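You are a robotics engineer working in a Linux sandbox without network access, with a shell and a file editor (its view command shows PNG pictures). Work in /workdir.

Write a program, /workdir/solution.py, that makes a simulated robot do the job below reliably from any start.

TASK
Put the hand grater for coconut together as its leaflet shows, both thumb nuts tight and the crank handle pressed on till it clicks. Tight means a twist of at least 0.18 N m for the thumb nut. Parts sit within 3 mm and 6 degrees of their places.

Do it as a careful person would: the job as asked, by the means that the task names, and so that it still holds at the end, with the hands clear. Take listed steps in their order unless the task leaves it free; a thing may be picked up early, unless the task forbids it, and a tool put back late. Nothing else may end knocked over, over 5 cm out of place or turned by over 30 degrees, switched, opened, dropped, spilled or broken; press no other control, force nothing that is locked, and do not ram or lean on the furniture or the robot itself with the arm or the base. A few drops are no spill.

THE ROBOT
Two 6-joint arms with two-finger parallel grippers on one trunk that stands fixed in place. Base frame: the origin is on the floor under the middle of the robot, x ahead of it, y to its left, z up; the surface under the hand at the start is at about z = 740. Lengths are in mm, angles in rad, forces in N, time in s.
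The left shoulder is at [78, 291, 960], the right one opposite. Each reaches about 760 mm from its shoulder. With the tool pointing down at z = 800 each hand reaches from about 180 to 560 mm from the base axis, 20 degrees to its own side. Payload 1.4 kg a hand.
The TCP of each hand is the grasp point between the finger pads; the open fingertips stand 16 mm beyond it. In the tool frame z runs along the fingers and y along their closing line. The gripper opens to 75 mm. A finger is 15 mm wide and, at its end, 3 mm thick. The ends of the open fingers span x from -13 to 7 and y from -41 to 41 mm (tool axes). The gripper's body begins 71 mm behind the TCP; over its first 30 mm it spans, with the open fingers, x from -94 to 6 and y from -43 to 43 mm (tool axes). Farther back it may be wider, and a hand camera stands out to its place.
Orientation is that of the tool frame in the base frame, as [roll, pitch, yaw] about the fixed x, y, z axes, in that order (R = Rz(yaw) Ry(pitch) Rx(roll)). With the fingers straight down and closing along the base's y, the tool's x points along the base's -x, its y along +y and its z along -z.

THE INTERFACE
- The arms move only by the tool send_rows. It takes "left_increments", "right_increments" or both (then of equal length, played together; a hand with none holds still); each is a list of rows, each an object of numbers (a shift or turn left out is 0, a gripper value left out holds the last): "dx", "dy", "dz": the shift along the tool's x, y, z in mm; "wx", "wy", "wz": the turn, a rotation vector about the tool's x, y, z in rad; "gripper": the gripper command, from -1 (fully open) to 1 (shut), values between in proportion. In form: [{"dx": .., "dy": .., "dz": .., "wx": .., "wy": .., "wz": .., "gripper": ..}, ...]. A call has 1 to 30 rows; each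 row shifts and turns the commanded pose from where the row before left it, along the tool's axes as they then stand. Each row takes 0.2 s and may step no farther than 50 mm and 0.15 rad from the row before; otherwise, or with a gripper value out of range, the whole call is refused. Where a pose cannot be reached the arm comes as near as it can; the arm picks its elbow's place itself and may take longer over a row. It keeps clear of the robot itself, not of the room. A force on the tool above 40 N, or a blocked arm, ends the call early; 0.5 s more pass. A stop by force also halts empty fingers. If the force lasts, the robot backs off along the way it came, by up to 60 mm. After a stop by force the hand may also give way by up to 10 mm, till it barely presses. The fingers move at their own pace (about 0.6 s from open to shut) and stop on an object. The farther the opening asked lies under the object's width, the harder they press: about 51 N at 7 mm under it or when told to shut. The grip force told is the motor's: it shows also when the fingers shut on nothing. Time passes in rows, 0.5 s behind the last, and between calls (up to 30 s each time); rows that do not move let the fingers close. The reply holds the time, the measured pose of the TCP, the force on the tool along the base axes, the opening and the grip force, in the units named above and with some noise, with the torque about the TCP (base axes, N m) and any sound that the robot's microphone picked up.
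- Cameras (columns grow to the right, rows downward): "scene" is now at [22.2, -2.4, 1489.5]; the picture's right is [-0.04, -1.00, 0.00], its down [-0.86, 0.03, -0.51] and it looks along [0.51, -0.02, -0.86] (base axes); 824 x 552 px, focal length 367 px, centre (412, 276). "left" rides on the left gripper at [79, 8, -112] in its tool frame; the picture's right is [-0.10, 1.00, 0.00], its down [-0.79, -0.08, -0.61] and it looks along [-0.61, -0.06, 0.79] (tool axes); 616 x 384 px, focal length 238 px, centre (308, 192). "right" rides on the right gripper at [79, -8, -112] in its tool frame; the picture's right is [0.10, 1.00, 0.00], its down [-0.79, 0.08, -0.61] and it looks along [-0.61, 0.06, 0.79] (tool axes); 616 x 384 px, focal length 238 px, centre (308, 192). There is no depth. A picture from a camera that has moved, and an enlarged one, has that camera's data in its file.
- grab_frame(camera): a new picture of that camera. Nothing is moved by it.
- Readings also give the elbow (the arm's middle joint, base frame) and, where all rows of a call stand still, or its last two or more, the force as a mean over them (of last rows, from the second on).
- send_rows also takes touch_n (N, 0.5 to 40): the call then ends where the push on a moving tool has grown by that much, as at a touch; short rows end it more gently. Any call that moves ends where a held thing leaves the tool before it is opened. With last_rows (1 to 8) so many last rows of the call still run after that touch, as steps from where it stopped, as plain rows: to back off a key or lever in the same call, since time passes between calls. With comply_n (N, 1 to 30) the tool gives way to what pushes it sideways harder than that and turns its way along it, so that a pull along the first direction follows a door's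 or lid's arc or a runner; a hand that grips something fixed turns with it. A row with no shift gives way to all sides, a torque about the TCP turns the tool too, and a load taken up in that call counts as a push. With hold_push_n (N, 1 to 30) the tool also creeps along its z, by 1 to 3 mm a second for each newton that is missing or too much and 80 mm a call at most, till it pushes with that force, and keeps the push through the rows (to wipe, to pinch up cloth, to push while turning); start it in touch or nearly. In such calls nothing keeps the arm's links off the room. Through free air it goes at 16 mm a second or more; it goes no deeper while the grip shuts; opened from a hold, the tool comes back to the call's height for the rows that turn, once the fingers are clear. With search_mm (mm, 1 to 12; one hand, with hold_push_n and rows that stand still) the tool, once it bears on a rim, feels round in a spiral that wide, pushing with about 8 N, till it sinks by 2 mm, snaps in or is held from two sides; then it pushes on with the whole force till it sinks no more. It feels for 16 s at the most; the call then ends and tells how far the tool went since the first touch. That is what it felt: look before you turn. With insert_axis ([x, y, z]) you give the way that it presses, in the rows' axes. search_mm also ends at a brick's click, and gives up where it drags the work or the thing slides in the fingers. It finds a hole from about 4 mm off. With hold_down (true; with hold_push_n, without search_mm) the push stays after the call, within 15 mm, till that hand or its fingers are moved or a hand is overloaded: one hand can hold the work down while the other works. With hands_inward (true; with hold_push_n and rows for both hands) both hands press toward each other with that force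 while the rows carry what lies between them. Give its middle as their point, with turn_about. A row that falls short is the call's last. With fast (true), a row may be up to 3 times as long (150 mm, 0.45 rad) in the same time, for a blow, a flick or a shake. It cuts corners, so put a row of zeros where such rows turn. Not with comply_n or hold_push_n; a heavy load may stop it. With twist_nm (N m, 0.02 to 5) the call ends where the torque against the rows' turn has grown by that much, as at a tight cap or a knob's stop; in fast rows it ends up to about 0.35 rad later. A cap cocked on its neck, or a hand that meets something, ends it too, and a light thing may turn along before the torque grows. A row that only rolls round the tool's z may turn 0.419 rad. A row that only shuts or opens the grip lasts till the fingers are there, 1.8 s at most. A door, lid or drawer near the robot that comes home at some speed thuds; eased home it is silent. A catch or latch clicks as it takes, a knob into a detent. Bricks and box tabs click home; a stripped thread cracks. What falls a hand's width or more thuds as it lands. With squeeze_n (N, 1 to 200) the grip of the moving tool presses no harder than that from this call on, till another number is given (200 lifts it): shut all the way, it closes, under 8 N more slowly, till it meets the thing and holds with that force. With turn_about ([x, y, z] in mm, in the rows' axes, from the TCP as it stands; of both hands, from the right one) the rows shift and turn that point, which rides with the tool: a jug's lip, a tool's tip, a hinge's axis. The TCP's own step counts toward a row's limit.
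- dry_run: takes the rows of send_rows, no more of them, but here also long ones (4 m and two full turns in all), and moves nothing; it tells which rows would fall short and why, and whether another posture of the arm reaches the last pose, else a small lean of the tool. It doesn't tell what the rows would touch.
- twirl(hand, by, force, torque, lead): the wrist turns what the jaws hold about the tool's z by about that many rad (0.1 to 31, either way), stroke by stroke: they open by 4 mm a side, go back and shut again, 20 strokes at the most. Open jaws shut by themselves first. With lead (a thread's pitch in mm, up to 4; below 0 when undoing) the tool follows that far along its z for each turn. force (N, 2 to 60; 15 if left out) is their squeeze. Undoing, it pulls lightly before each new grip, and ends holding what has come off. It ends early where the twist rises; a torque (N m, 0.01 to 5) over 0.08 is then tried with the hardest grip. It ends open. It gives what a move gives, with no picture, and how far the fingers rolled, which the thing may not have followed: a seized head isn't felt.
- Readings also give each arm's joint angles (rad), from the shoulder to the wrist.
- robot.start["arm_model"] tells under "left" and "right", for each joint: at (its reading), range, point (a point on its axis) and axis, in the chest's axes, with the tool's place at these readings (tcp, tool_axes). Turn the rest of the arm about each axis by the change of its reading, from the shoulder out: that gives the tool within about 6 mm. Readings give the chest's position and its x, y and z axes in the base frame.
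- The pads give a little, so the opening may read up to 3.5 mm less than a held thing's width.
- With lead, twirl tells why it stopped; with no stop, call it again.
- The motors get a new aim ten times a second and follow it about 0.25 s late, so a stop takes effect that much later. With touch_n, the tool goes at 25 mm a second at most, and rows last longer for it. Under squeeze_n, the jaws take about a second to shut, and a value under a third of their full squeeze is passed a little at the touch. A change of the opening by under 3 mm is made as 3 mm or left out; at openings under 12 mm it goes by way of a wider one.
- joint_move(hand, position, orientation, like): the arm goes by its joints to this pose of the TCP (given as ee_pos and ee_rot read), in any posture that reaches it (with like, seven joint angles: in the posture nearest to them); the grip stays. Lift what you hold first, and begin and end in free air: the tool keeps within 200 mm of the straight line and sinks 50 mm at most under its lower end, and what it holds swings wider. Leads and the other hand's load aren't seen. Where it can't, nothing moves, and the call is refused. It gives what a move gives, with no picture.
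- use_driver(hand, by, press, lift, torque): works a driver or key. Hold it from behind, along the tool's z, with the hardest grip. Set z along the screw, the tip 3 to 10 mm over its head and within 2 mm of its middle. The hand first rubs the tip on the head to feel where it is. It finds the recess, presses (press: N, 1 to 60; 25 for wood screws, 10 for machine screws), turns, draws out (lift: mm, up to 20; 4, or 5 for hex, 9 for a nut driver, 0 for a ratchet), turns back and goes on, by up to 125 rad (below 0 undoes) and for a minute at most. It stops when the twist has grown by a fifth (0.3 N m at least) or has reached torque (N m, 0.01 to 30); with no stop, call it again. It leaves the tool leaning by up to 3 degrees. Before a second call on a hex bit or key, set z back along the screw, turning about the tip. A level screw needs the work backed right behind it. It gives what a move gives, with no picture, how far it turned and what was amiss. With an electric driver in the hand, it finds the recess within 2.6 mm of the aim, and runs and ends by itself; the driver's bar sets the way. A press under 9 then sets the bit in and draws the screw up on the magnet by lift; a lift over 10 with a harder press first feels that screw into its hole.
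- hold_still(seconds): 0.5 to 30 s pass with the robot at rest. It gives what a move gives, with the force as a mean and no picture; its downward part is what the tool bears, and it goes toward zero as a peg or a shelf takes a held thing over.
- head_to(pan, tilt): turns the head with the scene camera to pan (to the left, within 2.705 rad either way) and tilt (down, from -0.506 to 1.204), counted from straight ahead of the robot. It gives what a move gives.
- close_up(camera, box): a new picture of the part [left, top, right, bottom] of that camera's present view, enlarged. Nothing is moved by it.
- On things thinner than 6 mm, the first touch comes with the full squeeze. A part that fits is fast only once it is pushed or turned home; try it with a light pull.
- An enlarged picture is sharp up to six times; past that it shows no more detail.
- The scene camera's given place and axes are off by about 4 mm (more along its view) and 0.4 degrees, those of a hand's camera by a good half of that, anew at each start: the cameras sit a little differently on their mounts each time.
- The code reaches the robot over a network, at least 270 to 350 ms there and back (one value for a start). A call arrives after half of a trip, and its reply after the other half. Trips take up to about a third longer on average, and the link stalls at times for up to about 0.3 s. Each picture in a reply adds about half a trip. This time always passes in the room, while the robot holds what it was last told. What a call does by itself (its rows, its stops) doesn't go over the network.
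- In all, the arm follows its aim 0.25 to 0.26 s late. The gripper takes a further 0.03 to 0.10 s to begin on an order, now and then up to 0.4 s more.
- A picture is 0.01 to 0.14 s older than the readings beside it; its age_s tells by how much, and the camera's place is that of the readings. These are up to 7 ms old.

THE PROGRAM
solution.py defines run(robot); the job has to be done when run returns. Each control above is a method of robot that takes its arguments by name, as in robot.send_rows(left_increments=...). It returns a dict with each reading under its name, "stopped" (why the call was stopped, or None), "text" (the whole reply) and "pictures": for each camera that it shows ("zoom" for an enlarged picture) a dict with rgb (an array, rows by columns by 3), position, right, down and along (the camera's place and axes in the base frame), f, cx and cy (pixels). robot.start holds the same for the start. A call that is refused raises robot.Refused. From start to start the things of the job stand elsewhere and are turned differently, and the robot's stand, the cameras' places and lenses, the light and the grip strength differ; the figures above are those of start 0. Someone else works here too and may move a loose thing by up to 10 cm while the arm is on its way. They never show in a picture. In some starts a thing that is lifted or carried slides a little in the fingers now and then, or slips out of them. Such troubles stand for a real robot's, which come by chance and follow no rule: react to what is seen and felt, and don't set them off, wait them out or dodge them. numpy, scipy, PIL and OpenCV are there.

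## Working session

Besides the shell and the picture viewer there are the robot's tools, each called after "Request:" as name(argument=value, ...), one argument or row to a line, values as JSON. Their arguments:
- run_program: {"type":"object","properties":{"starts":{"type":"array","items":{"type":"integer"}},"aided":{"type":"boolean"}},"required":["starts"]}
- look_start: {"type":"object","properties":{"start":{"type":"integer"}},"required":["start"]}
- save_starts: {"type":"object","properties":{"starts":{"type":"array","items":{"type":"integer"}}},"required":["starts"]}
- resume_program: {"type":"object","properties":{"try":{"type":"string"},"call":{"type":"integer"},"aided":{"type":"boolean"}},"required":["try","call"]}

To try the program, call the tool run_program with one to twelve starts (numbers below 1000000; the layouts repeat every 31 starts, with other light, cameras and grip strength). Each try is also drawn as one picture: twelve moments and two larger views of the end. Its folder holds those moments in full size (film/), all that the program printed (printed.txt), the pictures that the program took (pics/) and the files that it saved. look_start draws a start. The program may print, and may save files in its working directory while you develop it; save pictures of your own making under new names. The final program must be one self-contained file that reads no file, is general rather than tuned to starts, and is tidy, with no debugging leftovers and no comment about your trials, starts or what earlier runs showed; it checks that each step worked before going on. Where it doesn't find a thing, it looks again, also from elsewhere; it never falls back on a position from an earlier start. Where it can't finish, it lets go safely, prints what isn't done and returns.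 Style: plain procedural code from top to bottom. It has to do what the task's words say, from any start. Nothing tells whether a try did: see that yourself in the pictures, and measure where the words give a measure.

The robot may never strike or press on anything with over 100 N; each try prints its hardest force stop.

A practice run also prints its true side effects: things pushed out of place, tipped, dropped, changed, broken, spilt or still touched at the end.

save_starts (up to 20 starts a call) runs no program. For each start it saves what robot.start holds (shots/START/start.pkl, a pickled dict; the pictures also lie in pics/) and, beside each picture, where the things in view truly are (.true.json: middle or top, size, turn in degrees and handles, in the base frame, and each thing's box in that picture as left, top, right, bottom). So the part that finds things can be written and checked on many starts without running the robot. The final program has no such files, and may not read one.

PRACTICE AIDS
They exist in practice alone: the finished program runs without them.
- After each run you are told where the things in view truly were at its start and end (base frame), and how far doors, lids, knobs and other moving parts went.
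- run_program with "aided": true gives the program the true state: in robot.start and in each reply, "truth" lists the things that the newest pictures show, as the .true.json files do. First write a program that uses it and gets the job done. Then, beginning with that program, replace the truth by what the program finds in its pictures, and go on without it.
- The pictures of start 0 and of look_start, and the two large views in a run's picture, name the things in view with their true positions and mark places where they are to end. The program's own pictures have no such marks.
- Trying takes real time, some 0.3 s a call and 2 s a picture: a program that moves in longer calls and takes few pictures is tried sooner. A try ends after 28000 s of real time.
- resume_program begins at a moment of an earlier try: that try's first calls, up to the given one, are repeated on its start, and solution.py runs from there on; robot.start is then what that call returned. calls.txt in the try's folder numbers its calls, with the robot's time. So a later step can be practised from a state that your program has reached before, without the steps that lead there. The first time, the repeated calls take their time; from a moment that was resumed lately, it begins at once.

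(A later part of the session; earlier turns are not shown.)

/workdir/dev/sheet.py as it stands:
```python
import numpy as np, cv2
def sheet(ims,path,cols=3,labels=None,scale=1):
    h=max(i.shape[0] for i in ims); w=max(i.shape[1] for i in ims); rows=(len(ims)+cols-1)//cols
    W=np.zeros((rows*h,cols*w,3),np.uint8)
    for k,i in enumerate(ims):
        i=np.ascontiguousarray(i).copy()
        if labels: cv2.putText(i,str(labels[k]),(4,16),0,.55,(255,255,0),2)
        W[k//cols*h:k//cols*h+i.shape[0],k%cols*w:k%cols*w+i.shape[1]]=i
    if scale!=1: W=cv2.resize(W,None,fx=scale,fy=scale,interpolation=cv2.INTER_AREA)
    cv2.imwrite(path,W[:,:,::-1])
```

```bash
cd /workdir; cat src/m5_motion.py src/m7_handle.py
```

```text
# ---------------------------------------------------------------- keeping clear

CELL, CORNER, CELLS = 10., np.array([0., -900.]), (100, 180)
CELL_MIDDLES = np.dstack([*(CORNER[:, None, None] + CELL * (np.indices(CELLS) + .5)), np.full(CELLS, TABLE)])
PLATFORM = box(-200, 165, -455, 455, 798, 863)


def cell_of(P):
    index = np.clip((P[..., :2] - CORNER) // CELL, 0, np.array(CELLS) - 1).astype(int)
    return index[..., 0], index[..., 1]


def other(hand):
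    return HANDS[1 - HANDS.index(hand)]


def held_by(hand):
    return next((name for name, part in now.parts.items() if part.on == hand), None)


def obstacles(skip=()):
    """The parts that stand about, as shapes with their poses."""
    return [(part.shape, where(name)) for name, part in now.parts.items() if name not in skip and part.on not in HANDS]


def off_platform(P):
    return (P @ PLATFORM.normals.T - PLATFORM.offsets).max(-1)


def room_over_clutter(P):
    """How far points stay over the table, the other things on it and the robot's own platform."""
    return min((P[:, 2] - now.ground[cell_of(P)]).min(), off_platform(P).min())


def room_for(body, T, things, far=25.):
    """How much room, up to far, a body at T has to the things and to what lies below."""
    P = apply(T, body.dots)
    room, low, high = min(far, room_over_clutter(P)), P.min(0) - far, P.max(0) + far
    for thing, S in things:
        Q = apply(S, thing.dots)
        Q = Q[((Q > low) & (Q < high)).all(1)]
        if len(Q) and room > 0:
            room = min(room, clearance(body.solids, apply(inv(T), Q), room).min(),
                       clearance(thing.solids, apply(inv(S), P), room).min())
    return room


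def hand_room(T, opening, things):
    return room_for(gripper_shape(round(opening / 2) * 2), T, things)


# ---------------------------------------------------------------- moving
#
# The program keeps the joint angles that each arm was last ordered to. The joints are springs, so an order
# beyond a touch gives a known push. They also stick, so a fine move ends with a small shake that dies away.

SHAKE = np.outer([0, 1.35, -1.15, .95, -.75, .55, -.35, .15, 0], [.6, 1, -1, 1, 1, 1]) * DEG


def call(name, **args):
    try:
        reply = getattr(now.robot, name)(**args)
    except now.robot.Refused as why:
        raise Trouble(f'{name} was refused: {why}')
    if 'left_ee_pos' in reply:
        now.reply, now.read = reply, {hand: read_pose(reply, hand) for hand in HANDS}
        now.heard += str(reply.get('heard', ''))
    return reply


def opening_of(hand):
    return now.reply[hand + '_gripper_width']


def grip_value(opening):
    return float(np.clip(1 - opening / 37.6, -1, 1))


def as_row(T):
    return dict(zip(('dx', 'dy', 'dz', 'wx', 'wy', 'wz'), map(float, untwist(T))))


def order_for(hand, T, push=None):
    """The order that brings the tool truly to T, where it pushes with that force."""
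    base, errors = arm_errors(hand)
    T = inv(base) @ T
    return joints(T) - errors - now.sag[hand].by + (0 if push is None else wind_up(T, push))


def paced(orders, step=40., turn=.13):
    """Evenly paced orders along a line of them, without its first."""
    poses = [chain(q) for q in orders]
    cost = np.cumsum([0] + [max(d / step, a / turn) + 1e-9 for d, a in map(gap, poses, poses[1:])])
    marks = np.linspace(0, cost[-1], int(cost[-1]) + 2)[1:]
    return list(np.transpose([np.interp(marks, cost, column) for column in np.transpose(orders)]))


def straight(hand, order, step):
    """Orders that take the tool from the last order to a new one on a straight line."""
    A, B = chain(now.order[hand]), chain(order)
    way = untwist(inv(A) @ B)
    return paced([now.order[hand]] + [joints(A @ twist(way * s)) for s in (.25, .5, .75)] + [order], step)


def play(hand, orders, opening=None, ends_by=None, grip_row=0, **options):
    """Send a row for each order, or more for a long step. Tells whether that was ended by the kind of stop that is expected."""
    orders = [now.order[hand]] + [np.clip(q, JOINT_LOW + .008, JOINT_HIGH - .008) for q in orders]
    orders = [q for pair in zip(orders, orders[1:]) for q in paced(pair, 48., .145)]
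    for first in range(0, len(orders), 30):
        line = [now.order[hand]] + orders[first:first + 30]
        rows = [as_row(inv(chain(a)) @ chain(b)) for a, b in zip(line, line[1:])]
        if opening is not None and 0 <= grip_row - first < 30:
            rows[grip_row - first]['gripper'] = grip_value(opening)
        reply = call('send_rows', **{hand + '_increments': rows}, **options)
        now.order[hand] = line[-1]
        if reply['stopped'] or 'out of reach' in reply['text']:
            now.order[hand] = read_joints(hand)
            if ends_by and ends_by in (reply['stopped'] or ''):
                return True
            raise Trouble(f"the {hand} arm stopped: {reply['stopped'] or 'out of reach'}")
    return False


def slide(hand, T, push=None, step=25.):
    play(hand, straight(hand, order_for(hand, T, push), step))


def ease(hand, T, push=None, step=25., shake=1.):
    """Go straight to a true pose and shake the joints' friction out there."""
    order = order_for(hand, T, push)
    play(hand, straight(hand, order, step)[:-1] + list(order + SHAKE * shake))


def ease_in_air(hand, T, step=25.):
    """As ease, where nothing is touched: what the joints then lack of their order is their sag."""
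    ease(hand, T, step=step)
    sag, order = now.sag[hand], now.order[hand]
    sag.by = sag.by + (read_joints(hand) - order - sag.by) * min(1, .5 + 1.5 * norm(order - sag.at))
    sag.at = order


def set_grip(hand, opening, **options):
    call('send_rows', **{hand + '_increments': [{'gripper': grip_value(opening)}]}, **options)
    if opening == 0 or abs(opening_of(hand) - opening) > 3:
        call('hold_still', seconds=.5)


def within_reach(hand, T):
    """True joint angles that come near a pose and stay off their limits."""
    base, errors = arm_errors(hand)
    true = joints(inv(base) @ T)
    true[2] = max(true[2], least_bend(hand, true[0]))
    return np.clip(true, JOINT_LOW + np.maximum(errors, 0) + .03, JOINT_HIGH + np.minimum(errors, 0) - .03)


def route(hand, goal, opening):
    """Legs of true poses from here to the goal that keep clear of everything: direct, or over the top."""
    base, things, load, start = arm_errors(hand)[0], obstacles(), held_by(hand), tool(hand)

    def room(T):
        free = hand_room(T, opening, things)
        return min(free, room_for(now.parts[load].shape, T @ relative(load), things)) if load else free

    ends = [(T[:3, 3], room(T)) for T in (start, goal)]
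    first, last = joints(inv(base) @ start), joints(inv(base) @ goal)
    top = max(start[2, 3], goal[2, 3])
    ways = [(None, 0)] + [(top + h, back) for h in (0, 30, 60, 100, 150, 200) for back in (0, 70, 150)]
    for widening, (height, inward) in product((.15, .04), ways):
        stops = [first, last]
        if height is not None:
            for T in (start, goal):
                toward = unit((base[:3, 3] - T[:3, 3]) * (1, 1, 0))
                stops.insert(-1, within_reach(hand, shifted(T, UP * (height - T[2, 3]) + toward * inward)))
        legs = [[base @ chain(q) for q in np.linspace(a, b, int(np.abs(b - a).max() / .04) + 2)]
                for a, b in zip(stops, stops[1:]) if np.abs(b - a).max() > 1e-3]
        if all(room(T) >= min(20, *[free - 2 + widening * norm(T[:3, 3] - p) for p, free in ends]) for leg in legs for T in leg):
            return legs
    raise Trouble(f'no free way for the {hand} hand')


def travel(hand, goal, opening=None):
    """Take the hand to a true pose along a free way, and open it meanwhile if told."""
    orders = [now.order[hand]]
    for leg in route(hand, goal, max(opening or 0, opening_of(hand))):
        orders += paced([orders[-1]] + [order_for(hand, T) for T in leg[1:]])
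        orders.append(orders[-1])
    now.way_back.pop(hand, None)
    play(hand, orders[1:] or orders, opening, grip_row=0 if (opening or 0) > opening_of(hand) else max(len(orders) - 5, len(orders) // 2 - 1))


def approach(hand, T, opening=None):
    """Travel to a pose from which the hand goes on in a straight line, and to which it comes back after a trouble."""
    travel(hand, T, opening)
    now.way_back[hand] = T


def hover(hand, T, opening=None):
    """Take the hand to a place well over a pose, if there is one; from there it sees whether anything has moved."""
    high = arm_errors(hand)[0] @ chain(within_reach(hand, shifted(T, UP * 70)))
    if high[2, 3] > T[2, 3] + 25 and hand_room(high, opening or opening_of(hand), obstacles()) > 20:
        travel(hand, high, opening)
        return True
    return False


# ---------------------------------------------------------------- looking

def photo(hand, P=None):
    """A view from a hand camera, enlarged round the points P if they leave room for that."""
    if P is not None:
        wide = now.lens[hand]
        size = wide.centre * 2
        u = project(wide, apply(inv(camera(hand)), P))
        low, high = np.clip(u.min(0) - 18, 0, size), np.clip(u.max(0) + 18, 0, size * (1, .78))
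        half = size / 2 * max(.33, ((high - low) / size).max())
        if half[0] < .4 * size[0]:
            middle = np.clip((low + high) / 2, half, size - half)
            box_px = [int(v) for v in np.r_[middle - half, middle + half]]
            return as_view(hand, call('close_up', camera=hand, box=box_px)['pictures']['zoom'])
    return as_view(hand, call('grab_frame', camera=hand)['pictures'][hand])


def leeway(name):
    """How a part may have shifted unnoticed."""
    on = now.parts[name].on
    if on == 'table':
        return [flat_spread(where(name), 4, .06)]
    if on in HANDS:
        return [grip_spread(relative(name), 1.5, .04), grip_spread(relative(name), 5, .15)]
    return [spread((2.5, 2.5, .7), (.025, .01, .03)) if name == 'pan' else spread(2.5, .03)]


def fitted(name):
    return bool(now.fits.get(name) and now.fits[name].good)


def was_seen(name):
    """Whether the last look found a part. The hopper, once it is over the frame, hides it and stands for it."""
    return fitted(name) or name == 'frame' and fitted('hopper') and now.parts['hopper'].on != 'table'


def look(hand, *names, at=None):
    """Measure the named parts, and the others in view with them. Tells whether all named ones were found."""
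    if at is None and names:
        at = np.concatenate([apply(where(n), now.parts[n].shape.corners) for n in names])
    view = photo(hand, at)
    order = sorted(now.parts, key=lambda n: (n != 'frame', -np.ptp(now.parts[n].shape.corners, axis=0).prod()))
    if held_by(hand):
        doubt_more(held_by(hand), grip_spread(relative(held_by(hand)), .15, .004))
    now.fits = {n: measure(view, n, leeway(n) if n in names else ()) for n in order if now.parts[n].on != other(hand)}
    now.view = view
    return all(map(was_seen, names))


def must_see(hand, *names, at=None):
    if not look(hand, *names, at=at):
        now.lost |= {n for n in names if not was_seen(n)}
        raise Trouble(f"the {hand} camera does not find the {' and '.join(now.lost)}")
# ---------------------------------------------------------------- picking up and letting go

EMPTY = 1.  # shut fingers read less than this opening


def park(hand):
    """Draw a hand back to its own side."""
    side = 1 if hand == 'left' else -1
    goal = ARM_BASE[hand] @ chain([side * .9, -.1, 1.75, 1.4, 0, 0])
    if gap(tool(hand), goal)[0] > 60:
        travel(hand, goal)


def clear_of(name, T, width):
    """How far back from the tool pose T, at which they hold a part, the fingers are clear of it."""
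    body = [(now.parts[name].shape, where(name))]
    return next((back for back in range(20, 60, 4) if hand_room(backed(T, back), max(width - 4, 0), body) > 8), 60)


def reach_for(hand, name, grip):
    """Bring the open fingers round a part; before they come near it, look and correct till they are in line."""
    def ahead(back):
        return backed(where(name) @ grip.T, back)

    mouth = clear_of(name, ahead(0), grip.width)
    park(other(hand))
    if hover(hand, ahead(max(AHEAD, mouth + 10)), grip.opening):
        must_see(hand, name)
    now.failed.append((hand, ahead(0)))
    approach(hand, ahead(max(AHEAD, mouth + 10)), grip.opening)
    must_see(hand, name)
    for _ in range(4):
        ease_in_air(hand, ahead(mouth))
        must_see(hand, name)
        off = untwist(inv(tool(hand)) @ ahead(mouth))
        say('reach', mouth, off[:3], off[3:] / DEG)
        if abs(off[1]) < (grip.opening - grip.width) / 6 and norm(off[:3]) < 6:
            break
    ease(hand, ahead(0), step=12., shake=.6)


def pick(hand, name, grip):
    reach_for(hand, name, grip)
    T = twist(untwist(inv(tool(hand)) @ where(name) @ grip.T) * (1, 0, 1, 0, 1, 0)) @ inv(grip.T)
    set_grip(hand, 0, squeeze_n=200)
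    if not max(grip.width - 4.5, EMPTY) < opening_of(hand) < grip.width + 3:
        raise Trouble(f'the fingers did not close well on the {name}')
    now.grip[hand], now.picked_at[hand], now.bare_sag[hand] = grip, tool(hand), Bag(**vars(now.sag[hand]))
    note(name, hand, T, grip_spread(T, 1.5, .035))
    under_platform = off_platform(apply(where(name), now.parts[name].shape.dots) + UP * 35).min() < 6
    now.way_back[hand] = shifted(tool(hand), (90, 0, 12) if under_platform else UP * 35)
    if under_platform:
        slide(hand, shifted(tool(hand), UP * 12), step=8.)
    slide(hand, now.way_back[hand], step=15.)
    must_see(hand, name)
    now.failed.pop()


def let_go(hand, on):
    """Stop pushing, open the fingers and draw back; the part is then noted on the table or the frame."""
    name, T = held_by(hand), tool(hand)
    note(name, on, inv(where(on)) @ where(name), spread(1.5, .03))
    back = clear_of(name, T, now.grip[hand].width)
    now.way_back[hand] = backed(T, back if back > 34 and joint_room(hand, backed(T, back)) > .02 else 34)
    slide(hand, T)
    set_grip(hand, now.grip[hand].loose)
    now.sag[hand] = now.bare_sag[hand]
    slide(hand, now.way_back.pop(hand), step=10.)


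def aim(hand, goal, shift=0):
    """The tool's pose that brings its part to the goal, which is told on the frame or the table."""
    return shifted(where(goal.on) @ goal.pose, shift) @ inv(relative(held_by(hand)))


def miss(name, goal):
    """Where a part is, in the axes of its goal's carrier: its shift from the goal and its turn."""
    T = inv(where(goal.on)) @ where(name)
    return T[:3, 3] - goal.pose[:3, 3], rotvec(T[:3, :3] @ goal.pose[:3, :3].T)


def put_down(hand, goal):
    """Set the held part down on the table."""
    name = held_by(hand)
    approach(hand, aim(hand, goal, goal.above))
    look(hand, name)
    ease_in_air(hand, aim(hand, goal, UP * 8), step=12.)
    look(hand, name)
    ease(hand, aim(hand, goal), -UP * 2.5, step=6.)
    look(hand, name)
    let_go(hand, 'table')
    T = shifted(goal.pose, (where(name)[:3, 3] - goal.pose[:3, 3]) * (1, 1, 0))
    note(name, 'table', T, flat_spread(T, 60, .3))
    absorb(slope(lambda: inv(tool(hand)) @ where(name), [hand, name]), inv(spread(2.5, .04)), np.zeros(6))


def move(name, plan):
    """Take a part to another place on the table."""
    say('MOVE', name, plan.hand, round(plan.cost, 2), untwist(plan.grip.T), level(plan.goal.T))
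    if held_by(plan.hand) != name:
        pick(plan.hand, name, plan.grip)
    put_down(plan.hand, plan.goal)
    must_see(plan.hand, name)


def move_aside(name, keep_clear):
    plan = set_down_plan(name, spots(name, keep_clear))
    if not plan:
        raise Trouble(f'there is no other place for the {name}')
    move(name, plan)


def cells_near(P, mm):
    return norm(CELL_MIDDLES[..., :2] - P[:2], axis=-1) < mm


def make_way(name, planner):
    """Where the planner finds nothing for a part: move another that is in the way, or else allow the hand nearer to the clutter."""
    for blocker in [n for n, part in now.parts.items() if part.on == 'table' and n not in (name, 'frame')]:
        part, home = now.parts[blocker], where(blocker)
        part.pose = shifted(home, (2000, 0, 0))
        helps = planner()
        part.pose = home
        if helps:
            return move_aside(blocker, cells_near(home[:3, 3], 70) | cells_near(where(name)[:3, 3], 130))
    near = cells_near(where(name)[:3, 3], 130) | cells_near(where('frame')[:3, 3], 230)
    now.ground = np.where(near, cv2.erode(now.ground, np.ones((3, 3))), now.ground)


def fetch(name, goals):
    """Have a part in hand for one of the goals. Where no grip suits both ends, set it down elsewhere first."""
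    for _ in range(5):
        plan = choose(name, goals())
        if plan:
            say('PLAN', name, plan.hand, round(plan.cost, 2), untwist(plan.grip.T), untwist(plan.goal.pose))
            if held_by(plan.hand) != name:
                pick(plan.hand, name, plan.grip)
            return plan
        usual = OUTLINES[kind_of(name)][0]
        plan = relay(name, goals(), usual) or lies_as(name) is not usual and (relay(name, goals()) or turn_up(name))
        if plan:
            move(name, plan)
        else:
            make_way(name, lambda: choose(name, goals()) or relay(name, goals()))
    raise Trouble(f'no grip takes the {name} to its place')


# ---------------------------------------------------------------- putting a part into a fit

def toward(goal):
    return where(goal.on)[:3, :3] @ goal.way


def left_to_go(name, goal):
    return -miss(name, goal)[0] @ goal.way


def mouth_of(name, goal):
    """How far before its goal a part begins to come near what is there."""
    things = [(now.parts[n].shape, where(n)) for n in now.parts if n == 'frame' or now.parts[n].on == 'frame']
    T = where(goal.on) @ goal.pose
    return next((back for back in np.arange(goal.far, 0, -1.)
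                 if room_for(now.parts[name].shape, shifted(T, -toward(goal) * back), things, 8.) < 6), 0)


def line_up(hand, goal, back, mm, deg):
    """Hold the part that far before its goal, and look and correct till it is in line."""
    name = held_by(hand)
    for tries in range(7):
        ease_in_air(hand, aim(hand, goal, -toward(goal) * back), step=15.)
        must_see(hand, name, goal.on)
        off, turned = miss(name, goal)
        say('line up', off, turned / DEG)
        if max(norm(np.cross(off, goal.way)) / mm, norm(turned) / (deg * DEG)) < 1 + .15 * tries:
            break


def advance(hand, goal, back, push):
    """Ease the part on till it is that far before its goal, pushing so hard. Tells by how much it fell short."""
    name = held_by(hand)
    ease(hand, aim(hand, goal, -toward(goal) * back), toward(goal) * push, step=8.)
    doubt_more(name, grip_spread(relative(name), .3, .012))
    must_see(hand, name, goal.on)
    say('advance', back, push, miss(name, goal)[0], miss(name, goal)[1] / DEG)
    return left_to_go(name, goal) - back


def stir(hand, goal):
    """Press a part that has caught lightly on, and feel round for the way in. Friction makes the spiral narrower."""
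    way = toward(goal)
    T = aim(hand, goal, way * (2 - left_to_go(held_by(hand), goal)))
    across = unit(np.cross(way, (1, 1, 1)))
    play(hand, [order_for(hand, shifted(T, rot(way * .66 * k) @ across * (3.5 + .18 * k)), way) for k in range(29)])


def work_in(hand, goal, back, pushes, near):
    """Bring the part that far before its goal, with these pushes in turn. Tells whether it got there."""
    for tries, push in enumerate(pushes):
        if tries == 1:
            stir(hand, goal)
        short = advance(hand, goal, back, push)
        if short < -3.5 - 3 * bool(back) or norm(np.cross(miss(held_by(hand), goal)[0], goal.way)) > 6:
            return False
        if short < near:
            return True
    return False


def peek(hand, goal):
    """A wide part hides its place, so look at that from one side first."""
    places = [shifted(aim(hand, goal, goal.above) @ pose((0, side, 0)), UP * 20) for side in (130, -130)]
    for T in sorted(places, key=lambda T: gap(T, tool(hand))[0]):
        T = arm_errors(hand)[0] @ chain(within_reach(hand, T))
        if min(hand_room(T, 75, obstacles()), room_for(SHAPES['hopper'], T @ relative('hopper'), obstacles())) > 12:
            travel(hand, T)
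            must_see(hand, 'hopper', 'frame')
            if fitted('frame'):
                return
    now.lost.add('frame')
    raise Trouble(f'the {hand} camera does not find the frame')


def put_in(hand, goal, mm, deg, pushes=(1.5, 3, 5, 8), near=1.2):
    """Carry the held part to a fit and put it in.

    Where it catches, draw it back and line it up anew, also a little nearer or farther: the camera judges that worst.
    """
    name = held_by(hand)
    if name == 'hopper':
        peek(hand, goal)
    approach(hand, aim(hand, goal, goal.above))
    ease_in_air(hand, aim(hand, goal, goal.above))
    must_see(hand, name, goal.on)
    mouth = mouth_of(name, goal)
    sight = goal.pose[:3, 3] - (inv(where(goal.on)) @ camera(hand))[:3, 3]
    farther = unit(sight - goal.way * (sight @ goal.way))
    say('mouth', mouth)
    for aside in (0, 1.5, -1.5, 0, 3, -3):
        mark = Bag(**{**vars(goal), 'pose': shifted(goal.pose, farther * aside)})
        line_up(hand, mark, mouth, mm, deg)
        if (all(work_in(hand, mark, back, (0, 1, 2.5), 3) for back in np.arange(mouth - 11, 4, -25))
                and work_in(hand, mark, 0, pushes, near)):
            return
        slide(hand, shifted(tool(hand), toward(goal) * (left_to_go(name, goal) - mouth - 2)), step=10.)
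    raise Trouble(f'the {name} does not go in')
```

```bash
cd /workdir; cat dev/build.py; cat dev/tools.py; cat tmp/m1.py; cat dev/sv.py
```

```text
"""python dev/build.py dev  -> solution.py execs the sources with logging;  python dev/build.py -> tidy single file"""
import sys,glob,re,ast
if sys.argv[1:]==['dev']:
    open('/workdir/solution.py','w').write("exec(open('/workdir/dev/exp.py').read())\nexec(open('/workdir/dev/full.py').read())\n"); sys.exit()
src='\n\n\n'.join(open(f).read().strip('\n') for f in sorted(glob.glob('/workdir/src/m*.py')))+'\n'
lines=src.split('\n'); drop=set()
def is_say(n): return isinstance(n,ast.Expr) and isinstance(n.value,ast.Call) and getattr(n.value.func,'id','')=='say'
for n in ast.walk(ast.parse(src)):
    if is_say(n) or isinstance(n,ast.If) and not n.orelse and all(map(is_say,n.body)): drop|=set(range(n.lineno-1,n.end_lineno))
out='\n'.join(l for i,l in enumerate(lines) if i not in drop); ast.parse(out); assert 'say(' not in out
open(sys.argv[1] if sys.argv[1:] else '/workdir/solution.py','w').write(out); print(len(out.split('\n')),'lines')
import pickle,json,time,os
from sheet import sheet
np.set_printoptions(precision=2,suppress=True,linewidth=200)
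TRUE_NAMES={'grater frame':'frame','catch pan':'pan','bearing block':'block','pinned roller':'roller','feed hopper':'hopper','wooden pusher':'pusher','crank handle':'crank','thumb nut':'nut'}
def truth_poses(things):
    out={};cnt={}
    for t in things:
        k=TRUE_NAMES.get(t['name'])
        if not k or 'centre' not in t: continue
        n=k
        if k in('block','nut'): cnt[k]=cnt.get(k,0)+1; n=f'{k} {cnt[k]}'
        x,y,z=t['centre']; a=t['yaw']*DEG
        if k=='roller': T=pose((x,y,763),(0,0,a+np.pi/2))@pose((-15,0,0))
        elif k=='crank': T=pose((x,y,753.5),(0,0,a-np.pi/2))@pose(w=(88*DEG,0,0))@pose((-34.5,0,27))
        else: T=pose((x,y,740),(0,0,a))
        out[n]=T
    return out
def overlay(view,names=None,scale=1,poses=None):
    im=cv2.resize(view.rgb,None,fx=scale,fy=scale,interpolation=cv2.INTER_CUBIC).copy()
    for n in names or now.parts:
        T=poses[n] if poses else inv(camera(view.hand))@where(n)
        p=edge_points(view,SHAPES[kind_of(n)],T,covers_in(view,n),spacing=3/scale)
        for x,y in (p.u+.5)*scale-.5: im[int(round(y)),int(round(x))]=(0,255,255)
    return im

def say(*a):
    open('dbg.txt','a').write(f"[{DEV.n}|{now.reply.get('time',0) if hasattr(now,'reply') else 0:.0f}] "+' '.join(str(x) for x in a)+'\n')
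DEV=Bag(n=0,log=[],views=0,aided=True)
def brief(r,h):
    return f"pos {np.array(r[h+'_ee_pos'])} F {np.array(r[h+'_ft_force'])} M {np.array(r[h+'_torque'])} w {r[h+'_gripper_width']} g {r[h+'_grasp_force']}"
def wrap_dev():
    g=globals(); call0=g['call']; look0=g['look']
    def call_(name,**a):
        try: r=call0(name,**a)
        except Trouble as e: say('REFUSED',e); raise
        finally: DEV.n+=1
        hs=[h for h in HANDS if h+'_increments' in a or a.get('hand')==h]
        if name not in('grab_frame','close_up'):
            extra=[l for l in r['text'].split('\n') if not any(l.startswith(k) for k in ('left_','right_','time','chest','head'))]
            say(name,{k:(len(v) if k.endswith('increments') else v) for k,v in a.items()},*[brief(r,h) for h in hs if h+'_ee_pos' in r],'STOP '+r['stopped'] if r.get('stopped') else '',*extra)
        if r.get('truth') and DEV.aided and hasattr(now,'ground'): ground_from_truth(r['truth'],True)
        DEV.log.append(dict(n=DEV.n,name=name,args=a,reply={k:v for k,v in r.items() if k!='pictures'}))
        return r
    def look_(hand,*names,**k):
        C0=tool(hand); t=time.time(); ok=look0(hand,*names,**k); d=gap(C0,tool(hand))
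        say(f'look {hand} {names} ok={bool(ok)} f={now.view.f:.0f} {time.time()-t:.1f}s corr {d[0]:.1f}mm {d[1]/DEG:.2f}deg',*[f"{n[:3]}{n[-1] if ' ' in n else ''} {f.count}/{f.quality*100:.0f}/{f.painted*100:.0f}/{f.surprise:.1f}"+('' if f.good else '!') for n,f in now.fits.items() if f])
        keep_view(now.view)
        return ok
    g['call']=call_; g['look']=look_
def keep_view(v):
    os.makedirs('ov',exist_ok=True); cv2.imwrite(f'ov/{DEV.n:04d}.jpg',overlay(v)[...,::-1],[1,90])
    pickle.dump(dict(hand=v.hand,rgb=v.rgb,f=v.f,centre=v.centre,read=now.read[v.hand],opening=opening_of(v.hand),C=camera(v.hand),mount=mount(v.hand),parts={n:(p.on,where(n)) for n,p in now.parts.items()},
        good={n:bool(f and f.good) for n,f in getattr(now,'fits',{}).items()}),open(f'ov/{DEV.n:04d}.pkl','wb'))
def checkpoint(tag=''):
    d={k:v for k,v in vars(now).items() if k not in('robot','view','fits','reply')}
    d['parts']={n:{k:v for k,v in vars(p).items() if k!='shape'} for n,p in now.parts.items()}
    d['reply']={k:v for k,v in now.reply.items() if k not in('pictures',)}
    pickle.dump((d,DEV.n),open(f'ck{DEV.n}.pkl','wb')); say('CHECKPOINT',DEV.n,tag)
def restore(robot,path):
    d,DEV.n=pickle.load(open(path,'rb')); now.picked_at={}; now.bare_sag={}; now.towing=0; vars(now).update(d); now.robot=robot
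    now.parts={n:Bag(shape=SHAPES[kind_of(n)],**p) for n,p in d['parts'].items()}
    if 'left_ee_pos' in robot.start: now.reply=robot.start; now.read={h:read_pose(robot.start,h) for h in HANDS}
def from_truth(things):
    for n,T in truth_poses(things).items(): note(n,'table',T,flat_spread(T,1,.015) if n not in('crank','roller') else spread(2,.05))
def rel(n,on='frame'):
    d=untwist(inv(where(on))@where(n)); return np.r_[d[:3],d[3:]/DEG]
def err(h,T):
    S=tool(h); return np.r_[S[:3,3]-T[:3,3],rotvec(S[:3,:3]@T[:3,:3].T)/DEG]

def ground_from_truth(things,keep=False):
    g=now.ground if keep else np.full(CELLS,TABLE); X,Y=np.meshgrid(*[CORNER[i]+CELL*(np.arange(CELLS[i])+.5) for i in (0,1)],indexing='ij')
    for t in things:
        if t['name'] in TRUE_NAMES or 'size' not in t or 'centre' not in t or t['foot_top_z'][0]<700: continue
        a=t['yaw']*DEG; dx,dy=X-t['centre'][0],Y-t['centre'][1]; u,v=dx*np.cos(a)+dy*np.sin(a),-dx*np.sin(a)+dy*np.cos(a)
        m=(np.abs(u)<t['size'][0]/2+10)&(np.abs(v)<t['size'][1]/2+10); g[m]=np.maximum(g[m],t['foot_top_z'][1])
    now.ground=g
    if not keep: crude_table()
def aided_begin(robot):
    begin(robot); things=robot.start['truth']; from_truth(things); ground_from_truth(things)
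def tell_truth():
    for e in DEV.log[::-1]:
        if e['reply'].get('truth'):
            th=e['reply']['truth']; F=[t for t in th if t['name']=='grater frame']
            if not F: continue
            F=F[0]; S=inv(pose((*F['centre'][:2],740),(0,0,F['yaw']*DEG)))
            say('TRUTH frame',F['centre'],F['yaw'],*[f"| {TRUE_NAMES[t['name']]} {apply(S,t['centre'])} y{t['yaw']-F['yaw']:.0f} t{t['tilt']}" for t in th if t['name'] in TRUE_NAMES and 'centre' in t and t is not F and norm(apply(S,t['centre'])[:2])<150 and t['centre'][2]>768]); return
def crude_table():
    now.table=np.zeros(CELLS,np.uint8); P=np.concatenate([apply(where(n),p.shape.corners) for n,p in now.parts.items()]+[[[240,-700,0],[700,-700,0]]])
    cv2.fillConvexPoly(now.table,cv2.convexHull(np.int32((P[:,1::-1]-CORNER[::-1])/CELL)),1); now.table=now.table>0
def level(T): return np.r_[T[:2, 3], np.arctan2(T[1, 0], T[0, 0])]
def truth_of(name,zmin=800):
    for e in DEV.log[::-1]:
        th=e['reply'].get('truth') or []
        for t in th:
            if t['name']==name and t['centre'][2]>zmin: return t['centre'],t['yaw'],t['tilt']
def sounds(): return [l for l in now.reply['text'].split('\n') if not any(l.startswith(k) for k in ('left_','right_','time','chest','head','left joints','right joints'))]
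import sys,glob
exec(open('/workdir/dev/dims.py').read())
def views_of(k):
    run,s=k.split('.'); d=f'/workdir/runs/{int(run):03d}_start{s}'
    ck=min(int(f.split('ck')[-1][:-4]) for f in glob.glob(d+'/ck*.pkl'))
    restore(Bag(start={}),f'{d}/ck{ck}.pkl'); out=[]
    for f in sorted(glob.glob(d+'/ov/*.pkl')):
        if int(f[-8:-4])<=ck:
            v=load_view(f); v.joints=joints(inv(ARM_BASE[v.hand])@pickle.load(open(f,'rb'))['read']); out.append(v)
    return out
def ortho(views,s=3):
    X,Y=np.meshgrid(np.arange(1000,0,-10/s),np.arange(900,-900,-10/s),indexing='ij'); P=np.dstack([X,Y,X*0+TABLE]); acc=[]
    for v in views:
        C=apply(inv(v.C),P); sh,u=in_sight(v,~gripper_pixels(v),C); sh&=norm(C,axis=-1)<800
        im=cv2.remap(v.rgb,np.float32(u),None,cv2.INTER_LINEAR).astype(np.float32); im[~sh]=np.nan; acc.append(im)
    return np.nan_to_num(np.nanmedian(acc,0)).astype(np.uint8)
if __name__=='__main__':
  import warnings; warnings.simplefilter('ignore'); ims=[]
  for k in sys.argv[1].split(','):
    views=views_of(k); im=ortho(views).copy()
    if 'new' in sys.argv: map_table(views)
    for cells,col in ((now.table,(0,255,0)),(now.ground>TABLE,(255,0,0))):
        m=cv2.resize(np.uint8(cells)[::-1,::-1],None,fx=3,fy=3,interpolation=cv2.INTER_NEAREST)
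        cv2.drawContours(im,cv2.findContours(m,cv2.RETR_LIST,cv2.CHAIN_APPROX_NONE)[0],-1,col,1)
    cv2.putText(im,k,(5,290),0,.6,(255,255,0),1); ims.append(im)
  while len(ims)%3: ims.append(im*0)
  cv2.imwrite('tmp/a.png',np.vstack([np.hstack(ims[i:i+3]) for i in range(0,len(ims),3)])[...,::-1])
"""offline survey data: SV(k) -> robot replaying run 031"""
exec(open('/workdir/dev/offline.py').read())
STARTS=[0,2,3,4,5,7,8,10,12,13,16,18]
def dec(p): return {**p,'rgb':cv2.imdecode(p['rgb'],1)[...,::-1].copy()}
class SV:
    Refused=ValueError
    def __init__(s,k):
        s.start,s.data=pickle.load(open(f'/workdir/runs/031_start{k}/survey.pkl','rb')); s.n=0
        L=pickle.load(open(f'/workdir/runs/031_start{k}/log.pkl','rb'))
        for e,m in zip(s.data,[a['reply'] for a,b in zip(L,L[1:]) if b['name']=='grab_frame']): e['moved']=m
        s.things=list({(t['name'],tuple(t.get('centre',()))):t for th in [s.start['truth']]+[e['reply'].get('truth') or [] for e in s.data] for t in th}.values())
        s.true=truth_poses(s.things)
    def go(s,hand,i):
        s.e=next(e for e in s.data if e['hand']==hand and e['view']==i); r=s.e['moved']
        now.reply,now.read=r,{h:read_pose(r,h) for h in HANDS}; s.mosaic=None
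    def grab_frame(s,camera): s.n+=1; return {**s.e['reply'],'pictures':{camera:dec(s.e['wide'])}}
    def close_up(s,camera,box):
        s.n+=1
        if s.mosaic is None: t=[dec(p)['rgb'] for p in s.e['tiles']]; s.mosaic=np.vstack([np.hstack(t[:2]),np.hstack(t[2:])])
        w=s.e['wide']; k=616/(box[2]-box[0]); rgb=cv2.resize(s.mosaic[2*box[1]:2*box[3],2*box[0]:2*box[2]],(616,round((box[3]-box[1])*k)),interpolation=cv2.INTER_CUBIC if k>2 else cv2.INTER_AREA)
        return {**s.e['reply'],'pictures':{'zoom':dict(rgb=rgb,f=w['f']*k,cx=(w['cx']-box[0])*k,cy=(w['cy']-box[1])*k)}}
```

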